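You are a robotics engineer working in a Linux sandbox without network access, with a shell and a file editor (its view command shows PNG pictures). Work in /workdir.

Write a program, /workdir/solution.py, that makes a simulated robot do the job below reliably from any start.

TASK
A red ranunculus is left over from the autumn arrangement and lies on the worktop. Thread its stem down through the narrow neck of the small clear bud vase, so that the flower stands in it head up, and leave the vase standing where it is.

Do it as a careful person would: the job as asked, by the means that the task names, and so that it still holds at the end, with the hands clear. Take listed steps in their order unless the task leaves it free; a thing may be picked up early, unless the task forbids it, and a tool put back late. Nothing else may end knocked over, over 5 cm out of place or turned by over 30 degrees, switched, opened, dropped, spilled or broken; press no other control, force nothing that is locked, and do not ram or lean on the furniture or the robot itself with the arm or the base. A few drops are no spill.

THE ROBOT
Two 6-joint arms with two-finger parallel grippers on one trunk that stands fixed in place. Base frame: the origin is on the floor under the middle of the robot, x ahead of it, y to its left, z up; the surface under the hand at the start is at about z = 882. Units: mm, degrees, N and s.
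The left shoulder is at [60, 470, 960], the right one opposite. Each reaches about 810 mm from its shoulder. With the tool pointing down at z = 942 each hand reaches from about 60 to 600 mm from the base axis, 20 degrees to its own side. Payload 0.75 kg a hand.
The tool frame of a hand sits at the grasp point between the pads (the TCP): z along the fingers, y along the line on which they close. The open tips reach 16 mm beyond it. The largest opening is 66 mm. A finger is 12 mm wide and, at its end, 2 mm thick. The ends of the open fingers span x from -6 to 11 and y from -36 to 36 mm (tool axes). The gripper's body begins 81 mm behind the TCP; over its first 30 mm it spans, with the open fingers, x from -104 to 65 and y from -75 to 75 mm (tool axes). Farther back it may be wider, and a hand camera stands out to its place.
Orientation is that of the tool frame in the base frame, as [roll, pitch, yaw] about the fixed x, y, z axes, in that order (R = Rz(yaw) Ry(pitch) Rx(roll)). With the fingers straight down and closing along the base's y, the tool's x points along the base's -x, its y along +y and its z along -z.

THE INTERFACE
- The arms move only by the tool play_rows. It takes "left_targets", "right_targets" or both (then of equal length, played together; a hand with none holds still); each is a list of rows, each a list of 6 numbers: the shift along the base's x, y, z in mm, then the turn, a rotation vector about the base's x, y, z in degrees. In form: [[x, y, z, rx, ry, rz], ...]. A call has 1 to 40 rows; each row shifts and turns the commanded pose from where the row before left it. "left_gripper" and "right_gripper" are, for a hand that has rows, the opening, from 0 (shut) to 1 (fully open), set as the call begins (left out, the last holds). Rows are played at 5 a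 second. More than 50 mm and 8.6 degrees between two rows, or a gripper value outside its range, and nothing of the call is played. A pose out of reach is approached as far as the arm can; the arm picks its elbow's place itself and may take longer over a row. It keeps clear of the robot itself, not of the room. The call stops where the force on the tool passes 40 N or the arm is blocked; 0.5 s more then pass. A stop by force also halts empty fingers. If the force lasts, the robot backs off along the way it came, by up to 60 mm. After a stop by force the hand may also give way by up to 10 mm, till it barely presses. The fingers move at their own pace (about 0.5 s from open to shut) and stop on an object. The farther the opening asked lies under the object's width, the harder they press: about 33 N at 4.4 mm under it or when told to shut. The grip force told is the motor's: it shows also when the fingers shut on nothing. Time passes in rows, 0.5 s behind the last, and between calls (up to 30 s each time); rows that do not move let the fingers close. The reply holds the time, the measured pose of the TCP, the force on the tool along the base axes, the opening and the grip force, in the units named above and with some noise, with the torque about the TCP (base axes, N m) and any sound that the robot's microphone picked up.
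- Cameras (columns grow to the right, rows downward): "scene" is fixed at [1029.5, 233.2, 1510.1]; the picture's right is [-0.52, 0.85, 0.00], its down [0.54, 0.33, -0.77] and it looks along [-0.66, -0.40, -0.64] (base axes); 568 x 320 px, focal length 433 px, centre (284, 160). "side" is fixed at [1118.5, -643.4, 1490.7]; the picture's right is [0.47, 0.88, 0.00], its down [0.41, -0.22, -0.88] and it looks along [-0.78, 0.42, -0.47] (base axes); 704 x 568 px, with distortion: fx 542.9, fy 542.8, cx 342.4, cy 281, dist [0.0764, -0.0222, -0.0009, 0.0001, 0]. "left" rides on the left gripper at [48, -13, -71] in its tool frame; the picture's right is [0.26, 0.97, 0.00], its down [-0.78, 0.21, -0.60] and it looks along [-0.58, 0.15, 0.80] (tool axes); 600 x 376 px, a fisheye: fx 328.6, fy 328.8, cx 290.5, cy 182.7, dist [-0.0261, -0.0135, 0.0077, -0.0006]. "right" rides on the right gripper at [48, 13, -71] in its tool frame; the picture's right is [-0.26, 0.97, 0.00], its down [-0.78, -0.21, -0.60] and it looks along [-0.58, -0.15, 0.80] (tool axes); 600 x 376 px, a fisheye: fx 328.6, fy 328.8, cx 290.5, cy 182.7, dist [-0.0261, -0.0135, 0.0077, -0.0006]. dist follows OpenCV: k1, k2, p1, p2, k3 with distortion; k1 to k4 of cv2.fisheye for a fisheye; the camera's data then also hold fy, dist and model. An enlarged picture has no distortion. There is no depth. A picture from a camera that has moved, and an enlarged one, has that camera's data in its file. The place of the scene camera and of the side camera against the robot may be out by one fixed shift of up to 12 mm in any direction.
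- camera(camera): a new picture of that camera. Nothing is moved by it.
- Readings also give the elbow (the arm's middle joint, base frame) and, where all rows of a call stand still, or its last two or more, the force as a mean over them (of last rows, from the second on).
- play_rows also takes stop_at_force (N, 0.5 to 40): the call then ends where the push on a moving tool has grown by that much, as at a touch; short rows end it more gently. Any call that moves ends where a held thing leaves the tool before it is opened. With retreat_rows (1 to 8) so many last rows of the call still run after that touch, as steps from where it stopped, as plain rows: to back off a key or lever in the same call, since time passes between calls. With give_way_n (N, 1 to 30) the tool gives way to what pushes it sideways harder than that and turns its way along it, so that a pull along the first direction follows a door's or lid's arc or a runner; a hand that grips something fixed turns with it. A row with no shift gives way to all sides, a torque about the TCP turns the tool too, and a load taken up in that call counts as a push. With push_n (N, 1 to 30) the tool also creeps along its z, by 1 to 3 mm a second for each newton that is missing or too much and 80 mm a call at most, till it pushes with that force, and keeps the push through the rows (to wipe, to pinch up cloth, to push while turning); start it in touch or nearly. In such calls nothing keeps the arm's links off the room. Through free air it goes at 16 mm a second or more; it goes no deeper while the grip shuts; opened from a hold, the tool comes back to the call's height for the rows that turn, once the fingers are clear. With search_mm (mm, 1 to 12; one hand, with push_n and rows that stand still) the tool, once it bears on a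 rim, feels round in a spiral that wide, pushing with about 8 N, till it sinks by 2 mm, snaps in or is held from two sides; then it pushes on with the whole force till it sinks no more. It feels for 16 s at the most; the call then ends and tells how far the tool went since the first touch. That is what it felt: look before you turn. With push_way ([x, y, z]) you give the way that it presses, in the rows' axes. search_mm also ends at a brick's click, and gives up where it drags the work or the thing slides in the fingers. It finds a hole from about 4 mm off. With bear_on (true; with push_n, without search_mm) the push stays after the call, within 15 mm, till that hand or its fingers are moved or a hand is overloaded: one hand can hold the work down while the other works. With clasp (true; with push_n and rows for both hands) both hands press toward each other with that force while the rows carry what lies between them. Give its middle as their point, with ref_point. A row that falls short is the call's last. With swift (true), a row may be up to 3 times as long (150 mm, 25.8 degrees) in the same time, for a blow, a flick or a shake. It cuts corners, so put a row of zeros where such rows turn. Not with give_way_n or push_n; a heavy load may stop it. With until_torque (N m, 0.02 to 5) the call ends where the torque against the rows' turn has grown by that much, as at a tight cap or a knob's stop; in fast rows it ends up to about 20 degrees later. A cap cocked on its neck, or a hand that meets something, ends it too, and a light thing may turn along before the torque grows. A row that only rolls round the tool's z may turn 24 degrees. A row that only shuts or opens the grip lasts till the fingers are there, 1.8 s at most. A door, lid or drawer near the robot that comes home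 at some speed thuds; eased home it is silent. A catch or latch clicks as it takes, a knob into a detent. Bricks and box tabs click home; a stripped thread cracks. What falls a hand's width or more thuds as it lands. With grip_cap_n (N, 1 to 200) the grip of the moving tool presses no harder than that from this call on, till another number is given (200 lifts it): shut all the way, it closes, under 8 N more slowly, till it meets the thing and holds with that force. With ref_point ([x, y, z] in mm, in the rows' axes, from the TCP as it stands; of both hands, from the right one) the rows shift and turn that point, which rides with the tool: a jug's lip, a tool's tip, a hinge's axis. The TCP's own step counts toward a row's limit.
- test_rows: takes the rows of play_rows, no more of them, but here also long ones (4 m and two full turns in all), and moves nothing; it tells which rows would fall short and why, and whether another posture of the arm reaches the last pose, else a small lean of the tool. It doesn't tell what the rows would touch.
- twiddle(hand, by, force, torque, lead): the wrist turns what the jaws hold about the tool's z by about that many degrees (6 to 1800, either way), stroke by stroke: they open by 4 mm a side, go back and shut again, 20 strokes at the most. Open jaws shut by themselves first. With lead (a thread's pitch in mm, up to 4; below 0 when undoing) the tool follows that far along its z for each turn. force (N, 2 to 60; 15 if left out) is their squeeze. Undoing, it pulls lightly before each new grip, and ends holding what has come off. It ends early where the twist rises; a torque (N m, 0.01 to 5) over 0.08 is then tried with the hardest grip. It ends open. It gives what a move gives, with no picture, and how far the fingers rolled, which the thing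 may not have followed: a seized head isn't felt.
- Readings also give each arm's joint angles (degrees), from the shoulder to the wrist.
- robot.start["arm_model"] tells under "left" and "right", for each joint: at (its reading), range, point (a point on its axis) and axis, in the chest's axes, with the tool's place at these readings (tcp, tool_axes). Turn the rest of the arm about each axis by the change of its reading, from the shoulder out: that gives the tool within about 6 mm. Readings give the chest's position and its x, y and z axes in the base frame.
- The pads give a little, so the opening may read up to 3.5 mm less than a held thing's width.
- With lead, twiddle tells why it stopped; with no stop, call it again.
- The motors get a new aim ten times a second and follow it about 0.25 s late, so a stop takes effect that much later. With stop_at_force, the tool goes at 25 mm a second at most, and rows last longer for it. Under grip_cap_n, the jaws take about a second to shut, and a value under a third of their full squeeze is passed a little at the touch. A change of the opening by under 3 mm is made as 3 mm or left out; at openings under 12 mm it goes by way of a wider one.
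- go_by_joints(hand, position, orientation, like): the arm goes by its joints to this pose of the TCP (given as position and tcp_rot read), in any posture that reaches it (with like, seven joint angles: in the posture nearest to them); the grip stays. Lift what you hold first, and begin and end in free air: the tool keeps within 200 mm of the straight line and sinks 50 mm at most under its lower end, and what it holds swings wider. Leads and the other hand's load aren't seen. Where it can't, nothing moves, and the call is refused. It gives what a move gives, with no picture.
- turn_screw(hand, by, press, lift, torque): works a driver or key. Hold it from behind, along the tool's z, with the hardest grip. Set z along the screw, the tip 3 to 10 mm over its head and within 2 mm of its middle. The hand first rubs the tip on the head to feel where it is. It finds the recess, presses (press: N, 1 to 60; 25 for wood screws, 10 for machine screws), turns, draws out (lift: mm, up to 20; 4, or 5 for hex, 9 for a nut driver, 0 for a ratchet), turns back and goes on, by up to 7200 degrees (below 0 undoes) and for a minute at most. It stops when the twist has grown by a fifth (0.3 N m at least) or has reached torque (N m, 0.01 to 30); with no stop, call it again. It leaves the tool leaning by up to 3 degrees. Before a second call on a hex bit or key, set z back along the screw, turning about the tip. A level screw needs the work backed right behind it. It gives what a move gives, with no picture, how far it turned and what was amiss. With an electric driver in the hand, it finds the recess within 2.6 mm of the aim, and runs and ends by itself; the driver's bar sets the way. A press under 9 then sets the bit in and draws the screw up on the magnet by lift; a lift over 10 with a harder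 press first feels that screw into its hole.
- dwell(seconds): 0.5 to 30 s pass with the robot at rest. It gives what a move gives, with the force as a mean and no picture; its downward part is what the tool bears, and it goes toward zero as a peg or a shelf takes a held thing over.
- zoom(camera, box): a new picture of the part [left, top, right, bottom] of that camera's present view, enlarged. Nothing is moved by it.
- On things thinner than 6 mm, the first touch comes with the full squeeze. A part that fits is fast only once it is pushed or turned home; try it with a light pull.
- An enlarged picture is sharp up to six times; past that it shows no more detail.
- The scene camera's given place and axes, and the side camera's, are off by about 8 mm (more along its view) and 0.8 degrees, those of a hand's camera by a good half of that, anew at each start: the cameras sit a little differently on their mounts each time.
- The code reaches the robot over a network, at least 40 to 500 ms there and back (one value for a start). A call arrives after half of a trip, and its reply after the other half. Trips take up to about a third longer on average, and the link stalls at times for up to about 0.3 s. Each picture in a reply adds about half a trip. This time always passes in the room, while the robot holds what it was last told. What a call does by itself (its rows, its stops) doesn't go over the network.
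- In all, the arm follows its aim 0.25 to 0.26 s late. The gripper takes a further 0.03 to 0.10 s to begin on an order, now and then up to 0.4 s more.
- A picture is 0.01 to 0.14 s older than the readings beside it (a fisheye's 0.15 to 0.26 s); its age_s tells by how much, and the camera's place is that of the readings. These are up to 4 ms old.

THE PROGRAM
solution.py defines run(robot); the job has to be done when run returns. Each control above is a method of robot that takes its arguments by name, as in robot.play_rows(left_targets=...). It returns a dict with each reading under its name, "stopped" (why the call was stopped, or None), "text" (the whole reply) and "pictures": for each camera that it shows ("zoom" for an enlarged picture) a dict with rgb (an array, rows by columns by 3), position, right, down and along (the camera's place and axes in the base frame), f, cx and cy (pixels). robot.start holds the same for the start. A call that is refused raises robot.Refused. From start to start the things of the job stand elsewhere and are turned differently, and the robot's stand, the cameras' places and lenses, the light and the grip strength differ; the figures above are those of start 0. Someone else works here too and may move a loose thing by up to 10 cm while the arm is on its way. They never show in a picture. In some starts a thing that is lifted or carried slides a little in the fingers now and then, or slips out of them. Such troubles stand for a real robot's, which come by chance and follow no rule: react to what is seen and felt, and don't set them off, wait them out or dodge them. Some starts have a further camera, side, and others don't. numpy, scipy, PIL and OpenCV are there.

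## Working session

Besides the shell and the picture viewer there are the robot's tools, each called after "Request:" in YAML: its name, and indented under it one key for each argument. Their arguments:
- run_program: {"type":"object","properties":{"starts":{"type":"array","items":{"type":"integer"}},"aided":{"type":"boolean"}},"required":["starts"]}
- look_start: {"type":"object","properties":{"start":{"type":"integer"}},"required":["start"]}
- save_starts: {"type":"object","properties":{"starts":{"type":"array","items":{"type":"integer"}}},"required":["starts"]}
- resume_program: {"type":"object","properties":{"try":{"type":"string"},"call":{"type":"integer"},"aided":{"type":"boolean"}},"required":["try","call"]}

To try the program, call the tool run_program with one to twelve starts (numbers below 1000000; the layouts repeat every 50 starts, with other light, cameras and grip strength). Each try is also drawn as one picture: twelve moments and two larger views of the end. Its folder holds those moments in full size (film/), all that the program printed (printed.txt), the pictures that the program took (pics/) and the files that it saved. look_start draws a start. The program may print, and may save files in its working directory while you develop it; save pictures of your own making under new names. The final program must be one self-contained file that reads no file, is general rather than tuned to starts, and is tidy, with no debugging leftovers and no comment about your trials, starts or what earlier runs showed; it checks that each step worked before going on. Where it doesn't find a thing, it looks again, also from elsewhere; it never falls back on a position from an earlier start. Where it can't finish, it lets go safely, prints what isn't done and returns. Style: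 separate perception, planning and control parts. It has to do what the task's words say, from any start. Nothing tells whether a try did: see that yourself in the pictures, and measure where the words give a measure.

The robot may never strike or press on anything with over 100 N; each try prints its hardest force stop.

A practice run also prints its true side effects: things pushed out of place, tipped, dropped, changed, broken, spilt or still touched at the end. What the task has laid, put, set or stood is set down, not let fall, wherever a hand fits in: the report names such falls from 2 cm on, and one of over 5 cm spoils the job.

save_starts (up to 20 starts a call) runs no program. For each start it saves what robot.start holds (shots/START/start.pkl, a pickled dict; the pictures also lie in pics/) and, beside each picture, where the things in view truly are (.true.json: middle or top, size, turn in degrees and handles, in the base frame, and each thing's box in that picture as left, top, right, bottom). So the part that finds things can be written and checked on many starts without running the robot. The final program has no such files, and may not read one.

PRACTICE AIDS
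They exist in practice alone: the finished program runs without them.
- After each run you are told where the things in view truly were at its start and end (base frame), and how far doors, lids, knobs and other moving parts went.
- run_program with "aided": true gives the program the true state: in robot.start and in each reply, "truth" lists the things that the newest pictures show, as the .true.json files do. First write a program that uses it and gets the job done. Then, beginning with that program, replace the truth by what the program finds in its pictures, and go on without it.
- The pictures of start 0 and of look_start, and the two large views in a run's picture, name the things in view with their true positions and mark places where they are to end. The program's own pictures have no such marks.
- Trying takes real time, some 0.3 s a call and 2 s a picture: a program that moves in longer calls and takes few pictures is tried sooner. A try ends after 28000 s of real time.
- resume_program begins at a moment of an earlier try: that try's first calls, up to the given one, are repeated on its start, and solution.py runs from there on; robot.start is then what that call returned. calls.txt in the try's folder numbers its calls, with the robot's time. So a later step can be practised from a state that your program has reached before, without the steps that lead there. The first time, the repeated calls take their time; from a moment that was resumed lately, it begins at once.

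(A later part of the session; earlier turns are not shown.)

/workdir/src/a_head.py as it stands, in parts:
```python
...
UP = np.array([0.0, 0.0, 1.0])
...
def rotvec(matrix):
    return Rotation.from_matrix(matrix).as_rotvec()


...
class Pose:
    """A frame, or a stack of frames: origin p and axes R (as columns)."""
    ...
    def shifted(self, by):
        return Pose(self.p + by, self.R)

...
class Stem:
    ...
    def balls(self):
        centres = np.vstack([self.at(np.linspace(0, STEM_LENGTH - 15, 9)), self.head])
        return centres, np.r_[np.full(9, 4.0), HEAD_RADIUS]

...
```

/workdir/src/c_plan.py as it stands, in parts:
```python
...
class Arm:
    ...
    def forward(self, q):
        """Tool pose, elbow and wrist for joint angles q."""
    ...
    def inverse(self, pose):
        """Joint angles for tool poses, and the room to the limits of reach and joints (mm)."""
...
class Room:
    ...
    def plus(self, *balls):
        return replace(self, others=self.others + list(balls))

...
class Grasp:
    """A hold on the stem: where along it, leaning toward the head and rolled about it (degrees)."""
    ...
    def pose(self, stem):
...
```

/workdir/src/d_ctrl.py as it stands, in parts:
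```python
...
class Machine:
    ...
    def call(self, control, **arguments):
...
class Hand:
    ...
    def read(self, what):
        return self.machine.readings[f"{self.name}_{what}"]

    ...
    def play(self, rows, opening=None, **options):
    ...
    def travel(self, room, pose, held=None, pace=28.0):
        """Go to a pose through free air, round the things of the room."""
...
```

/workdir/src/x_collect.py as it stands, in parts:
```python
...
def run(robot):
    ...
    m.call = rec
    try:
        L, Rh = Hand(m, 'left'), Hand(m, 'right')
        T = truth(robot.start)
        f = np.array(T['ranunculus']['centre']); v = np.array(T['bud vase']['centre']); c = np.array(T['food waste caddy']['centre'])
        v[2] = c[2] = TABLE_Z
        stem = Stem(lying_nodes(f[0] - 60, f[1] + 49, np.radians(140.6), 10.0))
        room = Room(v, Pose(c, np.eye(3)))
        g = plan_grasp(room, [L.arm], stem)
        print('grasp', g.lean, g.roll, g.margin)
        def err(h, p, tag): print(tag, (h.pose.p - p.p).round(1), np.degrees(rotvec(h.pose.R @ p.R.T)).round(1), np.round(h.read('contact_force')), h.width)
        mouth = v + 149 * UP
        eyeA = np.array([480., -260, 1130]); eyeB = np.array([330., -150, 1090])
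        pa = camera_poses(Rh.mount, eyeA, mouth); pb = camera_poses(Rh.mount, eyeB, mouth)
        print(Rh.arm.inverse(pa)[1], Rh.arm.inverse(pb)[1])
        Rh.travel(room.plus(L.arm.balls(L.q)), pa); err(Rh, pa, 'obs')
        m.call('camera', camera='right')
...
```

Request:
run_program:
  starts: [0,5]
  aided: true

```text
start 0: the program ran to its end; ended at 68 s after 45 calls; force stops 0; side effects: stem is still touched; picture: runs/005_start0/film.png
truly, at the start (base frame, mm): ranunculus middle [510.0, -31.0, 893.0], turned 115.0 degrees; bud vase top [601.0, 129.0, 892.0], turned -36.0 degrees; food waste caddy handle middle [436.0, 300.0, 1033.0], turned to -94.0 degrees (shut -94.0, open 94.0); food waste caddy lid middle [531.0, 300.0, 1075.0], turned to -0.0 degrees (shut 0.0, open 108.0); food waste caddy middle [530.0, 300.0, 974.0], turned 90.0 degrees; bud vase middle [601.0, 129.0, 955.0], turned -36.0 degrees
truly, at the end (base frame, mm): ranunculus middle [581.0, 90.0, 1169.0], turned -17.0 degrees; bud vase top [601.0, 129.0, 892.0], turned -36.0 degrees; food waste caddy lid middle [531.0, 300.0, 1075.0], turned to -0.0 degrees (shut 0.0, open 108.0); bud vase middle [601.0, 129.0, 955.0], turned -36.0 degrees; food waste caddy handle middle [436.0, 300.0, 1033.0], turned to -94.0 degrees (shut -94.0, open 94.0); food waste caddy middle [530.0, 300.0, 974.0], turned 90.0 degrees; leaf mist bottle trigger middle [930.0, -29.0, 1060.0], turned to -0.0 degrees (shut 0.0, open 20.0); leaf mist bottle middle [920.0, 0.0, 992.0], turned 110.0 degrees
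truly, parts that move: food waste caddy handle turns from -94 (shut) to 94 (open) degrees: -94 at the start, -94 to -94 on the way, -94 at the end; food waste caddy lid turns from 0 (shut) to 108 (open) degrees: -0 at the start, -0 to -0 on the way, -0 at the end; leaf mist bottle trigger turns from 0 (shut) to 20 (open) degrees: -0 at the start, -0 to -0 on the way, -0 at the end
grasp 25 0 19.20834784525877
101.43856146581913 76.4903515309118
obs [-2.5 -2.7 -2.3] [ 0.1  0.5 -0.6] [-18.  -7.  -8.] 66.0
pre [-2.1  2.3  2.6] [-0.8  0.6 -0.1] [ 5. -6.  8.] 66.0
h70 [ 0.4  0.6 -5.9] [ 0.6  0.4 -0.1] [-21.  24.  -9.] 66.0
h70 settled [ 0.8 -0.5 -4.8] [0.3 0.3 0.1] [ 17. -19.   5.] 66.0
h30 [ 0.   1.1 -4.4] [0.4 0.3 0.2] [ 22. -23.   3.] 66.0
h30 settled [-0.5  0.4  1.6] [-0.1  0.  -0.1] [-7.  8. -8.] 66.0
h0 [-1.5 -0.6  9.9] [-0.7 -0.5 -0.1] [ 12. -16.   4.] 29.9
h0 settled [ 0.3  1.3 -3.6] [0.4 0.2 0.2] [-19.  22.  -3.] 29.9
shut [ 1.   0.5 -2.5] [0.5 0.2 0.2] [-14.  14.  -0.] 16.0
lift [  0.6  -0.5 -14.8] [0.9 0.8 0.1] [-12.  13.  -8.] 16.0
[-10.  -5.   5.  15.  20.] 19.20834784525877
top [-38.4 -12.5  -6.7] [-28.1  20.4  14.4] [-5.  5. -4.] 15.6
top [-0.3 -0.7  1.7] [ 0.1 -0.2  0.2] [ -1.   4. -10.] 15.6
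[2, 0, 0] [-0.6  0.3  5.9] [-0.5 -0.5 -0.1] [ -9.   9. -13.] 15.6
[2, 0, 0] [-0.1  1.9  6.5] [-0.3 -0.4 -0.1] [-13.  14. -15.] 15.6
[-2, 0, 0] [ 0.5  0.2 -3.1] [0.2 0.3 0.2] [ 18. -18.  13.] 15.3
[-2, 0, 0] [ 0.3 -0.1 -4.4] [0.3 0.3 0.3] [ 22. -21.  14.] 15.3
[0, 2, 0] [ 0.1 -0.9 -3. ] [ 0.2  0.1 -0.2] [ 22. -24.  16.] 15.3
[0, 2, 0] [-1.8  1.2  0.5] [-0.   0.1 -0.2] [ 21. -23.  15.] 15.3
[0, -2, 0] [0.  0.2 0.1] [ 0.  -0.1  0.1] [ -6.   4. -10.] 15.3
[0, -2, 0] [-0.9  1.1  8.5] [-0.7 -0.6  0.1] [-11.  13. -14.] 15.3
[0, 0, -5] [ 1.9 -1.2 -9.9] [0.5 0.4 0.1] [ 20. -20.  13.] 15.3
[0, 0, -5] [ 1.2 -1.8 -7.5] [0.2 0.1 0. ] [ 22. -21.  14.] 15.3

start 5: the program ran to its end; ended at 63 s after 45 calls; force stops 0; side effects: stem is still touched; picture: runs/005_start5/film.png
truly, at the start (base frame, mm): ranunculus middle [460.0, -31.0, 893.0], turned 115.0 degrees; bud vase top [438.0, 122.0, 892.0], turned -59.0 degrees; food waste caddy handle middle [386.0, 300.0, 1033.0], turned to -94.0 degrees (shut -94.0, open 94.0); bud vase middle [438.0, 122.0, 955.0], turned -59.0 degrees; food waste caddy lid middle [481.0, 300.0, 1075.0], turned to -0.0 degrees (shut 0.0, open 108.0); food waste caddy middle [480.0, 300.0, 974.0], turned 90.0 degrees
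truly, at the end (base frame, mm): ranunculus middle [442.0, 99.0, 1155.0], turned -1.0 degrees; bud vase top [438.0, 122.0, 892.0], turned -59.0 degrees; bud vase middle [438.0, 122.0, 955.0], turned -59.0 degrees; food waste caddy lid middle [481.0, 300.0, 1075.0], turned to -0.0 degrees (shut 0.0, open 108.0); food waste caddy handle middle [386.0, 300.0, 1033.0], turned to -94.0 degrees (shut -94.0, open 94.0); food waste caddy middle [480.0, 300.0, 974.0], turned 90.0 degrees
truly, parts that move: food waste caddy handle turns from -94 (shut) to 94 (open) degrees: -94 at the start, -94 to -94 on the way, -94 at the end; food waste caddy lid turns from 0 (shut) to 108 (open) degrees: -0 at the start, -0 to -0 on the way, -0 at the end; leaf mist bottle trigger turns from 0 (shut) to 20 (open) degrees: -0 at the start, -0 to -0 on the way, -0 at the end; hob plus key slides from 0 (shut) to 2 (open) mm: -0 at the start, -0 to -0 on the way, -0 at the end
grasp 18 -15 28.0
81.1925533703909 97.88335315367873
obs [ 1.1 -0.5  0.4] [-0.8  2.   0.7] [12.  4.  8.] 66.1
pre [-4.9  3.9 -0.9] [-0.1  1.5 -0.4] [-13.  19.  -4.] 66.1
h70 [ 2.5 -0.1 -0.3] [0.2 0.1 0.1] [-15.  25.  -9.] 66.1
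h70 settled [-1.5 -0.  -8.3] [ 1.   0.7 -0.2] [ 1. -3. -5.] 66.1
h30 [-1.7 -0.4 -1.3] [-0.2  0.3 -0.2] [ 16. -28.   1.] 66.1
h30 settled [1.4 0.5 7. ] [-0.3 -0.4  0.4] [-8. 14. -6.] 66.1
h0 [ 1.  -0.2 12.5] [-1.1 -0.6 -0.1] [  6. -11.   7.] 30.0
h0 settled [-1.   1.2 -5.1] [0.7 0.5 0.2] [-11.  20.  -2.] 30.0
shut [-2.6 -0.3 -5.3] [0.6 0.5 0.1] [-7. 11.  2.] 28.1
lift [ -0.7  -1.7 -15.2] [ 1.2  1.2 -0.2] [-8. 13. -8.] 28.1
[10. 10. 15. 20. 20.] 28.472640111512238
top [-6.6 -8.1 26.2] [-9.9  5.6  4.9] [  9. -16.   6.] 28.1
top [ 0.4 -0.  -0.6] [ 0.  -0.1 -0.3] [ 11. -26.  12.] 28.1
[2, 0, 0] [0.5 1.  0.5] [-0.1 -0.1  0.1] [ 2. -6. -1.] 27.7
[2, 0, 0] [1.9 1.6 0.7] [ 0.  -0.   0.1] [-4.  4. -8.] 27.7
[-2, 0, 0] [0.1 0.1 0.5] [-0.1 -0.1 -0. ] [  6. -10.   3.] 27.7
[-2, 0, 0] [-0.4 -0.8  0.5] [-0.2 -0.1  0. ] [ 10. -20.  10.] 27.7
[0, 2, 0] [-0.4  0.9 -3.3] [0.7 0.2 0.2] [ 12. -25.  12.] 27.7
[0, 2, 0] [-0.6  1.  -0.1] [-0.1 -0.  -0.1] [  9. -22.   8.] 27.7
[0, -2, 0] [0.  0.1 0.3] [0. 0. 0.] [  7. -14.   4.] 27.7
[0, -2, 0] [-0.2  0.   1.5] [-0.2 -0.1  0. ] [ -3.   7. -10.] 27.7
[0, 0, -5] [-0.1 -0.5 -1.5] [-0.3 -0.1  0.1] [ 10. -20.  10.] 27.7
[0, 0, -5] [ 0.1 -1.1 -7.5] [0.4 0.2 0.1] [ 10. -21.  10.] 27.7
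```

```bash
cd /workdir; ls runs/005_start0/pics | tr '\n' ' '; cat > tools/log.py <<'E'
import pickle,sys,numpy as np
s,log=pickle.load(open(sys.argv[1]+'/log.pkl','rb'))
a0,a1=int(sys.argv[2]),int(sys.argv[3])
for i,(c,a,r) in enumerate(log,1):
    if not a0<=i<=a1: continue
    if c=='play_rows':
        h='left' if 'left_targets' in a else 'right'; rows=np.array(a[h+'_targets'])
        print(i,h[0],r['t'],len(rows),rows.sum(0).round(1),r[h+'_position'],r[h+'_joint angles'],r[h+'_width'],r[h+'_gripper_force'],r['stopped'] or '',[k for k in r if 'left_' not in k and 'right_' not in k and k not in('stopped','t','chest position','chest axes','truth','pictures') and 'allow' not in k])
    else: print(i,c,a)
E
python3 tools/log.py runs/005_start0 3 30
cat > tools/cat.py <<'E'
import cv2,sys,numpy as np
out=sys.argv[1]; n=int(sys.argv[2]); H=int(sys.argv[3])
ims=[cv2.imread(f) for f in sys.argv[4:]]
ims=[cv2.resize(i,(int(i.shape[1]*H/i.shape[0]),H),interpolation=cv2.INTER_AREA) for i in ims]
rows=[np.hstack(ims[i:i+n]) for i in range(0,len(ims),n)]
W=max(r.shape[1] for r in rows)
cv2.imwrite(out,np.vstack([np.pad(r,((0,0),(0,W-r.shape[1]),(0,0))) for r in rows]))
E
python3 tools/cat.py view/a.png 3 376 $(ls runs/005_start0/pics/*.png | grep -v /000_ | head -6)
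```

```text
000_left.json 000_left.png 000_right.json 000_right.png 000_scene.json 000_scene.png 000_side.json 000_side.png 003_right.json 003_right.png 010_left.json 010_left.png 016_left.json 016_left.png 024_left.json 024_left.png 025_zoom.json 025_zoom.png 027_left.json 027_left.png 036_left.json 036_left.png 037_right.json 037_right.png 038_zoom.json 038_zoom.png 039_zoom.json 039_zoom.png 040_zoom.json 040_zoom.png 043_right.json 043_right.png 044_zoom.json 044_zoom.png 3 l 9.3 14 [ 139.2 -148.5 -101.6  -10.2  -18.6  -50. ] [454.6, 11.7, 979.3] [48.7, 40.5, 0.0, 45.9, 1.7, 74.6, -2.4] 66.0 0.0  []
4 l 10.5 2 [ 2.1 -2.3 -2.6  0.8 -0.6  0.1] [457.1, 10.0, 970.8] [49.0, 42.4, 0.0, 43.8, 0.6, 75.8, -2.2] 66.0 0.1  []
5 l 11.8 2 [-0.4 -0.6  5.9 -0.6 -0.4  0.1] [456.5, 9.2, 971.5] [49.0, 42.5, 0.0, 43.6, 0.8, 75.8, -2.2] 66.0 0.1  []
6 l 13.1 2 [ 0.2  0.2  5.2 -0.5 -0.5  0.1] [457.6, 8.5, 971.9] [49.0, 42.5, 0.0, 43.6, 0.7, 75.4, -2.2] 66.0 0.0  []
7 l 14.3 2 [-0.9  0.9  4.8 -0.2 -0.1  0.1] [457.5, 8.9, 971.9] [49.0, 42.5, 0.0, 43.6, 0.6, 75.6, -2.0] 66.0 0.2  []
8 camera {'camera': 'left'}
9 l 16.5 4 [ -0.8   0.5 -35.2  -0.3  -0.3  -0.1] [456.7, 10.5, 932.3] [49.0, 42.1, 0.0, 51.8, 0.6, 67.9, -2.0] 66.0 0.0  []
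10 l 17.7 2 [-0.  -1.1  4.4 -0.4 -0.3 -0.2] [456.0, 10.3, 936.2] [49.0, 41.5, 0.0, 52.3, 0.8, 67.5, -2.3] 66.0 0.1  []
11 l 19.0 2 [ 0.7 -0.9  0.5  0.  -0.1  0.1] [455.9, 10.3, 936.6] [49.0, 41.5, 0.0, 52.3, 0.8, 67.5, -2.3] 66.0 0.2  []
12 l 20.2 2 [ 0.8 -0.9  0.1  0.  -0.1  0.1] [456.2, 9.8, 938.3] [49.0, 41.4, 0.0, 52.0, 0.8, 67.7, -2.3] 66.0 0.0  []
13 camera {'camera': 'left'}
14 l 22.0 1 [0. 0. 0. 0. 0. 0.] [457.8, 9.1, 940.4] [49.2, 41.4, 0.0, 51.8, 0.1, 67.5, -1.6] 29.9 0.1  []
15 l 23.6 4 [ -1.1   0.3 -33.7   0.2   0.7  -0.4] [455.2, 8.8, 916.6] [49.1, 41.4, 0.0, 56.5, 0.9, 62.5, -2.3] 29.9 0.2  []
16 l 25.1 3 [ 1.5  0.6 -9.9  0.7  0.5  0.1] [455.8, 9.2, 915.8] [49.1, 41.4, 0.0, 56.6, 0.8, 62.3, -2.3] 29.9 0.1  []
17 l 26.6 3 [ 0.9  0.2 -9.1  0.7  0.6  0.2] [455.9, 9.3, 909.2] [49.0, 42.2, 0.0, 56.3, 1.0, 62.6, -2.4] 29.9 0.2  []
18 l 27.8 2 [ 0.8  0.1 -2.5  0.3 -0.1  0.1] [457.0, 10.7, 903.1] [49.0, 42.9, 0.0, 56.0, 0.5, 62.7, -2.0] 29.9 0.1  []
19 camera {'camera': 'left'}
20 zoom {'camera': 'side', 'box': [442, 297, 511, 367]}
21 l 31.7 6 [0. 0. 0. 0. 0. 0.] [457.7, 9.9, 904.2] [49.0, 43.1, 0.0, 55.4, 0.4, 63.2, -2.0] 16.0 16.0  []
22 camera {'camera': 'left'}
23 l 34.6 8 [-1.  -0.5 62.5 -0.5 -0.2 -0.2] [457.3, 8.9, 951.9] [49.0, 43.1, 0.0, 46.2, 0.7, 73.2, -2.0] 16.0 15.5  []
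24 l 41.1 37 [ 126.1   90.4  264.9   98.1  -91.3 -113.7] [545.0, 86.8, 1210.1] [46.0, 39.3, 0.0, 14.4, -25.0, 79.5, -145.2] 15.6 15.0  ['left hand out of reach, approached as far as the arm can']
25 l 48.6 33 [ 38.4  12.4   6.7  28.1 -20.4 -14.3] [588.1, 95.8, 1201.0] [44.2, 30.2, 0.0, 41.5, -38.4, 53.5, -167.3] 15.6 14.2  []
26 l 50.3 4 [-4.7  3.5 15.8 -0.5 -1.2  1. ] [586.3, 100.6, 1211.7] [44.3, 30.1, 0.0, 40.0, -39.2, 55.0, -167.7] 15.6 13.9  []
27 l 51.7 3 [-2.9 -1.3  5.1 -0.7 -0.5  0.2] [583.1, 98.6, 1218.5] [44.9, 30.0, 0.0, 39.3, -40.1, 55.4, -166.7] 15.6 13.7  []
28 camera {'camera': 'left'}
29 camera {'camera': 'right'}
30 zoom {'camera': 'right', 'box': [188, 97, 394, 303]}
```

View /workdir/view/a.png

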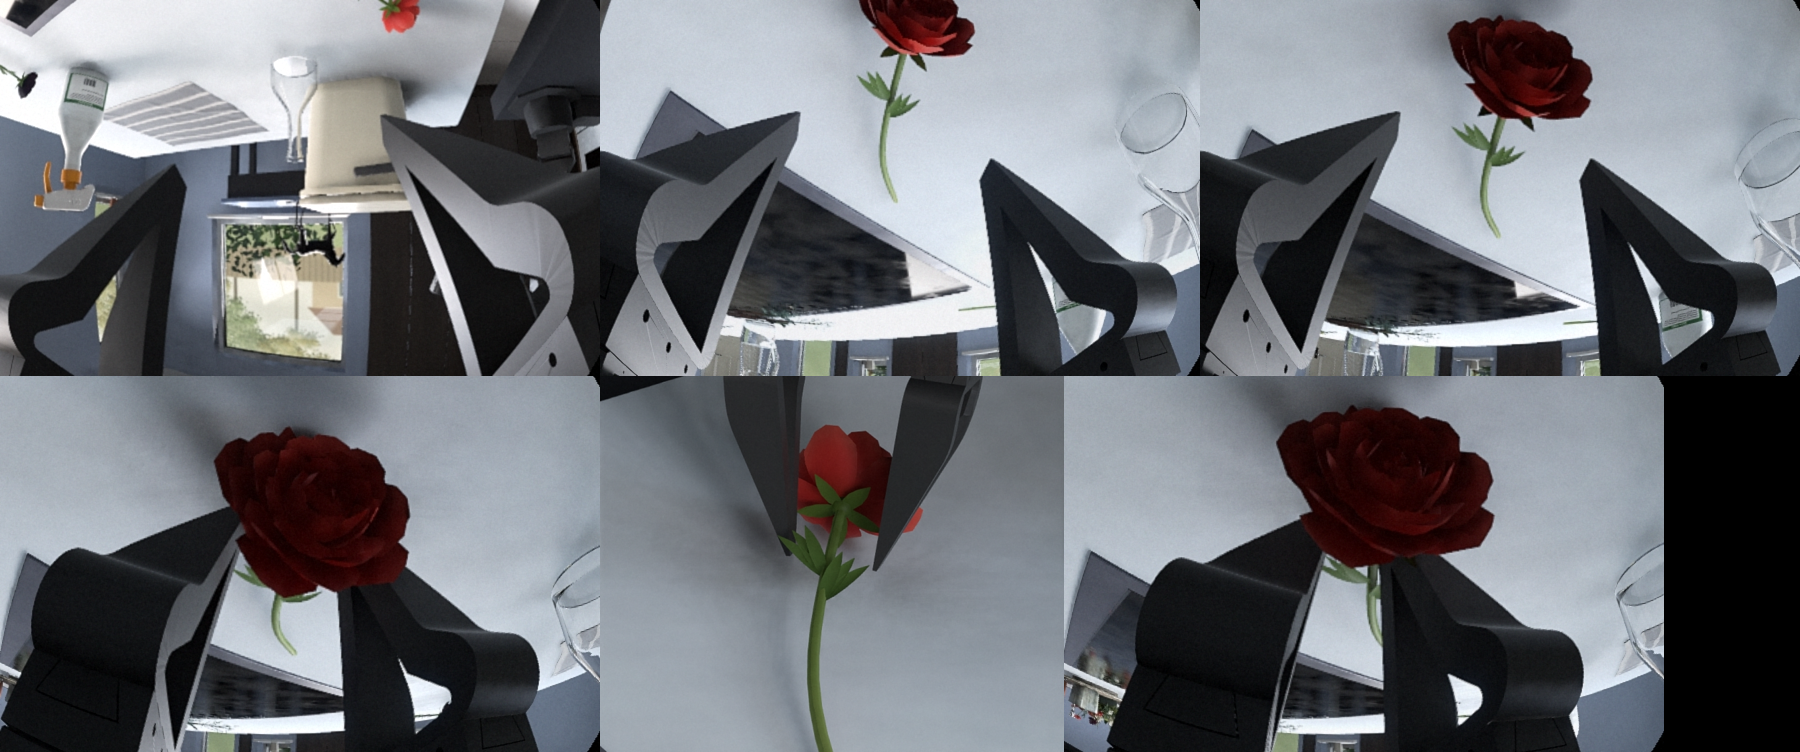

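```bash
cd /workdir; python3 - <<'E'
s=open('src/x_collect.py').read()
pre=s[:s.index("        g = plan_grasp")]
open('src/x_pre.py','w').write(pre)
E
cat > src/x_body.py <<'E'
        g = Grasp(L.arm, 100, 10, 0)
        gp = g.pose(stem).shifted(100 * UP)
        L.travel(room.plus(Rh.arm.balls(Rh.q)), gp)
        def e(tag): print(f"{tag:14s}", m.readings['t'], (L.pose.p - gp.p).round(1), np.degrees(L.q - L.arm.inverse(gp)[0]).round(1), np.round(L.read('contact_force')))
        e('travel')
        for i in range(3): m.call('dwell', seconds=1.0); e('dwell')
        for i in range(6): L.play(np.zeros((1, 6))); e('zero1')
        for i in range(4): L.play(np.zeros((10, 6))); e('zero10')
        def mv(d, n, z=0):
            nonlocal gp
            gp = gp.shifted(np.array(d, float))
            L.play(np.vstack([np.tile(np.r_[np.array(d) / n, 0, 0, 0], (n, 1)), np.zeros((z, 6))])); e(f'{d} {n} {z}')
        for n, z in ((3, 0), (10, 0), (3, 5), (20, 0)):
            mv([0, 0, -30], n, z); mv([0, 0, -30], n, z); mv([0, 0, 30], n, z); mv([0, 0, 30], n, z)
        for i in range(6): mv([0, 0, -4], 2)
        for i in range(3):
            gp = gp.shifted(-15 * UP)
            m.call('go_by_joints', hand='left', position=gp.p.tolist(), orientation=Rotation.from_matrix(gp.R).as_euler('xyz', degrees=True).tolist()); e('joints')
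        for i in range(2):
            m.call('go_by_joints', hand='left', position=gp.p.tolist(), orientation=Rotation.from_matrix(gp.R).as_euler('xyz', degrees=True).tolist()); e('joints0')
        for i in range(3): m.call('dwell', seconds=1.0); e('dwell')
    finally:
        pickle.dump((robot.start, log), open('log.pkl', 'wb'))
E
cat src/a_head.py src/c_plan.py src/d_ctrl.py src/x_pre.py src/x_body.py > solution.py
```

```text
(no output)
```

Request:
run_program:
  starts: [5]
  aided: true

```text
start 5: the program crashed; ended at 0 s after 0 calls; force stops 0; side effects: none; picture: runs/006_start5/film.png
truly, at the start (base frame, mm): ranunculus middle [460.0, -31.0, 893.0], turned 115.0 degrees; bud vase top [438.0, 122.0, 892.0], turned -59.0 degrees; food waste caddy handle middle [386.0, 300.0, 1033.0], turned to -94.0 degrees (shut -94.0, open 94.0); bud vase middle [438.0, 122.0, 955.0], turned -59.0 degrees; food waste caddy lid middle [481.0, 300.0, 1075.0], turned to -0.0 degrees (shut 0.0, open 108.0); food waste caddy middle [480.0, 300.0, 974.0], turned 90.0 degrees
truly, at the end (base frame, mm): ranunculus middle [460.0, -31.0, 893.0], turned 115.0 degrees; bud vase top [438.0, 122.0, 892.0], turned -59.0 degrees; food waste caddy handle middle [386.0, 300.0, 1033.0], turned to -94.0 degrees (shut -94.0, open 94.0); bud vase middle [438.0, 122.0, 955.0], turned -59.0 degrees; food waste caddy lid middle [481.0, 300.0, 1075.0], turned to -0.0 degrees (shut 0.0, open 108.0); food waste caddy middle [480.0, 300.0, 974.0], turned 90.0 degrees
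truly, parts that move: food waste caddy handle turns from -94 (shut) to 94 (open) degrees: -94 at the start, -94 to -94 on the way, -94 at the end; food waste caddy lid turns from 0 (shut) to 108 (open) degrees: -0 at the start, -0 to -0 on the way, -0 at the end
Traceback (most recent call last):
  File "solution.py", line 566, in run
    L.travel(room.plus(Rh.arm.balls(Rh.q)), gp)
    ~~~~~~~~^^^^^^^^^^^^^^^^^^^^^^^^^^^^^^^^^^^
  File "solution.py", line 526, in travel
    raise Trouble(f"no clear way for the {self.name} arm")
<run_path>.Trouble: no clear way for the left arm
```

```bash
cd /workdir; python3 - <<'E'
s=open('src/x_body.py').read()
s=s.replace("""        g = Grasp(L.arm, 100, 10, 0)
""","""        Rh.travel(room.plus(L.arm.balls(L.q)), Pose(np.array([330., -400, 1100]), Rh.pose.R))
        g = Grasp(L.arm, 130, 22, 0)
""")
open('src/x_body.py','w').write(s)
E
cat src/a_head.py src/c_plan.py src/d_ctrl.py src/x_pre.py src/x_body.py > solution.py
```

```text
(no output)
```

Request:
run_program:
  starts: [5]
  aided: true

```text
start 5: the program ran to its end; ended at 94 s after 45 calls; force stops 0; side effects: none; picture: runs/007_start5/film.png
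truly, at the start (base frame, mm): ranunculus middle [460.0, -31.0, 893.0], turned 115.0 degrees; bud vase top [438.0, 122.0, 892.0], turned -59.0 degrees; food waste caddy handle middle [386.0, 300.0, 1033.0], turned to -94.0 degrees (shut -94.0, open 94.0); bud vase middle [438.0, 122.0, 955.0], turned -59.0 degrees; food waste caddy lid middle [481.0, 300.0, 1075.0], turned to -0.0 degrees (shut 0.0, open 108.0); food waste caddy middle [480.0, 300.0, 974.0], turned 90.0 degrees
truly, at the end (base frame, mm): ranunculus middle [460.0, -31.0, 893.0], turned 115.0 degrees; bud vase top [438.0, 122.0, 892.0], turned -59.0 degrees; bud vase middle [438.0, 122.0, 955.0], turned -59.0 degrees; food waste caddy middle [480.0, 300.0, 974.0], turned 90.0 degrees; food waste caddy handle middle [386.0, 300.0, 1033.0], turned to -94.0 degrees (shut -94.0, open 94.0); food waste caddy lid middle [481.0, 300.0, 1075.0], turned to -0.0 degrees (shut 0.0, open 108.0); leaf mist bottle middle [870.0, 0.0, 992.0], turned 110.0 degrees
truly, parts that move: food waste caddy handle turns from -94 (shut) to 94 (open) degrees: -94 at the start, -94 to -94 on the way, -94 at the end; food waste caddy lid turns from 0 (shut) to 108 (open) degrees: -0 at the start, -0 to -0 on the way, -0 at the end
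1  0.8  0.6] [ 18. -26.   3.]
[0, 0, 30] 3 0 33.9 [ -2.9   1.9 -24.9] [ 0.3  1.7  1.3 -1.  -0.2  0.4] [-5.  6. -9.]
[0, 0, 30] 3 0 35.3 [-2.3  1.4 -3. ] [ 0.3 -0.3  1.2 -1.  -0.1  0.3] [-19.  26. -10.]
[0, 0, -30] 10 0 38.2 [ -1.    0.6 -16.3] [ 0.3  1.7 -0.3 -1.   0.7  0.5] [ 18. -23.   6.]
[0, 0, -30] 10 0 41.0 [ -2.    2.3 -20.8] [ 0.4  1.9 -0.1 -1.1  0.6  0.7] [ 19. -25.   2.]
[0, 0, 30] 10 0 43.8 [ -2.4   3.1 -24.4] [ 0.3  1.5  1.6 -1.  -0.2  0.5] [-4.  6. -9.]
[0, 0, 30] 10 0 46.6 [-1.6  1.7 -1.5] [ 0.3 -0.1  0.5 -1.   0.3  0.3] [-20.  27. -10.]
[0, 0, -30] 3 5 49.1 [ -1.5   1.2 -20.3] [ 0.3  1.8  0.1 -1.   0.5  0.5] [ 19. -25.   5.]
[0, 0, -30] 3 5 51.5 [ -2.8   2.6 -23.9] [ 0.3  2.   0.4 -1.1  0.3  0.7] [ 20. -27.   2.]
[0, 0, 30] 3 5 53.9 [ -2.1   2.  -20.7] [ 0.3  1.5  0.7 -1.   0.2  0.5] [ 1. -0. -5.]
[0, 0, 30] 3 5 56.3 [-2.1  2.8 -4.7] [ 0.4 -0.5  1.7 -1.  -0.2  0.3] [-16.  21.  -9.]
[0, 0, -30] 20 0 61.2 [ -1.1   1.6 -17.2] [ 0.4  1.5  0.2 -1.   0.4  0.5] [ 18. -23.   6.]
[0, 0, -30] 20 0 66.0 [ -2.5   3.3 -21.5] [ 0.4  1.8  0.5 -1.   0.4  0.7] [ 14. -20.   0.]
[0, 0, 30] 20 0 70.8 [ -1.1   1.9 -15.3] [ 0.4  1.2  0.3 -0.9  0.3  0.5] [-10.  13.  -8.]
[0, 0, 30] 20 0 75.6 [-1.1  1.7 -2.1] [ 0.4 -0.2  0.7 -0.9  0.1  0.3] [-20.  26. -11.]
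[0, 0, -4] 2 0 76.9 [-0.7  1.3 -2.6] [ 0.4  0.3 -0.1 -0.9  0.6  0.3] [  7. -10.   7.]
[0, 0, -4] 2 0 78.1 [-1.   1.2 -8. ] [ 0.4  0.7  0.2 -0.9  0.4  0.4] [ 12. -15.   7.]
[0, 0, -4] 2 0 79.3 [ -1.2   1.6 -11.5] [ 0.4  0.9  0.3 -0.9  0.5  0.4] [ 6. -8.  4.]
[0, 0, -4] 2 0 80.5 [ -1.    1.7 -15. ] [ 0.4  1.2  0.4 -0.9  0.4  0.4] [ 18. -22.   7.]
[0, 0, -4] 2 0 81.8 [ -0.9   1.3 -14.6] [ 0.4  1.4 -0.1 -0.9  0.7  0.4] [ 17. -22.   7.]
[0, 0, -4] 2 0 83.0 [ -0.7   1.2 -16.1] [ 0.4  1.6 -0.1 -0.9  0.5  0.5] [ 16. -22.   7.]
joints         84.1 [  0.2   1.  -18.3] [ 0.2  2.1 -0.6 -0.2  0.7  0.4] [ 14. -18.   5.]
joints         85.2 [ -0.2   1.3 -19.5] [ 0.1  2.1 -0.5 -0.2  0.7  0.4] [ 14. -18.   4.]
joints         86.3 [ -0.7   2.  -20.1] [ 0.1  2.1 -0.3 -0.1  0.6  0.4] [ 14. -18.   4.]
joints0        87.3 [ -0.8   2.2 -20.5] [ 0.1  2.1 -0.2 -0.1  0.5  0.4] [ 15. -17.   3.]
joints0        88.4 [ -0.9   2.2 -20.6] [ 0.1  2.1 -0.2 -0.1  0.5  0.4] [ 12. -17.   2.]
dwell          90.2 [ -1.    2.2 -20.6] [ 0.1  2.1 -0.1 -0.1  0.5  0.4] [  7. -10.   1.]
dwell          92.0 [ -1.    2.2 -20.5] [ 0.1  2.  -0.1 -0.1  0.5  0.4] [ 7. -8.  1.]
dwell          93.8 [ -1.1   2.2 -20.4] [ 0.1  2.  -0.1 -0.1  0.4  0.4] [ 6. -7. -0.]
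```

```bash
cd /workdir; head -17 runs/007_start5/printed.txt
```

```text
travel         6.6 [-5.5  2.4 -2.2] [ 0.1 -0.6  1.5 -1.   0.4  0.1] [-18.  25.  -9.]
dwell          8.5 [-4.7  2.1 -1.8] [ 0.1 -0.5  1.2 -1.   0.4  0.2] [-17.  22.  -7.]
dwell          10.3 [-4.5  2.  -1.7] [ 0.2 -0.5  1.1 -1.   0.4  0.2] [-15.  19.  -7.]
dwell          12.1 [-3.9  1.7 -2. ] [ 0.2 -0.4  1.1 -1.   0.3  0.2] [-2.  1.  2.]
zero1          13.2 [-3.9  1.7 -2.2] [ 0.2 -0.4  1.1 -1.   0.3  0.2] [-1.  1.  3.]
zero1          14.2 [-3.8  1.7 -2.4] [ 0.2 -0.4  1.1 -1.   0.2  0.2] [-3.  2.  1.]
zero1          15.2 [-3.8  1.6 -2.4] [ 0.2 -0.4  1.1 -1.   0.2  0.2] [-2.  2.  2.]
zero1          16.3 [-3.7  1.6 -2.6] [ 0.2 -0.4  1.1 -1.   0.2  0.2] [-3.  2.  2.]
zero1          17.3 [-3.7  1.7 -2.8] [ 0.2 -0.4  1.2 -1.   0.2  0.2] [-2.  3.  1.]
zero1          18.3 [-3.6  1.8 -2.8] [ 0.2 -0.4  1.2 -1.   0.2  0.2] [-3.  3.  2.]
zero10         21.1 [-3.4  1.8 -3.2] [ 0.2 -0.3  1.2 -1.   0.2  0.2] [-3.  3. -0.]
zero10         24.0 [-3.2  1.8 -3.6] [ 0.2 -0.3  1.2 -1.   0.1  0.2] [-3.  3.  1.]
zero10         26.8 [-3.1  1.8 -4. ] [ 0.2 -0.3  1.2 -1.   0.1  0.2] [-3.  4.  1.]
zero10         29.6 [-3.3  1.9 -4.4] [ 0.2 -0.2  1.2 -1.   0.1  0.2] [-2.  4.  1.]
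[0, 0, -30] 3 0 31.1 [ -2.3   1.  -19.7] [ 0.2  1.8  0.1 -1.   0.6  0.4] [ 18. -26.   5.]
[0, 0, -30] 3 0 32.5 [ -2.8   1.  -20.5] [ 0.3  2.1 -0.4 -1.1  0.8  0.6] [ 18. -26.   3.]
[0, 0, 30] 3 0 33.9 [ -2.9   1.9 -24.9] [ 0.3  1.7  1.3 -1.  -0.2  0.4] [-5.  6. -9.]
```

```bash
cd /workdir; cat > src/x_body.py <<'E'
        def goq(h, q):
            P = h.arm.forward(q)[0]
            m.call('go_by_joints', hand=h.name, position=P.p.tolist(), orientation=Rotation.from_matrix(P.R).as_euler('xyz', degrees=True).tolist(), like=np.insert(np.degrees(q) * h.arm.sign, 2, 0).tolist())
        Rh.travel(room.plus(L.arm.balls(L.q)), Pose(np.array([330., -400, 1100]), Rh.pose.R))
        np.set_printoptions(linewidth=200, suppress=True)
        for h, qs in ((Rh, [[20, 0, 70, 0, 100, 0], [20, 40, 50, 20, 70, 0]]), (L, [[-60, -10, 80, 0, 100, 0], [-50, 15, 60, 0, 70, 0], [-50, 38, 42, 0, 72, 0], [-45, 28, 45, 40, 55, 150], [-50, 0, 80, 70, 70, 100]])):
            for q in qs:
                q = np.radians(q); out = []
                goq(h, q)
                cmd = h.arm.forward(q)[0]
                for sg in ([1, -1, -1, 1, 1, 1], [-1, 1, 1, -1, -1, -1], [1, -1, 1, 1, 1, -1], [-1, 1, -1, -1, -1, 1]):
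                    q2 = q + np.radians(2.5) * np.array(sg)
                    if sg == [1, -1, 1, 1, 1, -1]: goq(h, q + np.radians(2.5) * -np.array(sg)); cmd = h.arm.forward(q + np.radians(2.5) * -np.array(sg))[0]
                    P = h.arm.forward(q2)[0]
                    h.play(np.tile(np.r_[P.p - cmd.p, np.degrees(rotvec(P.R @ cmd.R.T))] / 4, (4, 1))); cmd = P
                    out.append((np.array(sg), np.degrees(h.arm.inverse(h.pose)[0] - q2)))
                lo = np.array([[o[j] for s, o in out if s[j] > 0] for j in range(6)]); hi = np.array([[o[j] for s, o in out if s[j] < 0] for j in range(6)])
                print(h.name[0], np.degrees(q).round(), 'lo', lo.T.round(1).tolist(), 'hi', hi.T.round(1).tolist())
    finally:
        pickle.dump((robot.start, log), open('log.pkl', 'wb'))
E
cat src/a_head.py src/c_plan.py src/d_ctrl.py src/x_pre.py src/x_body.py > solution.py
```

```text
(no output)
```

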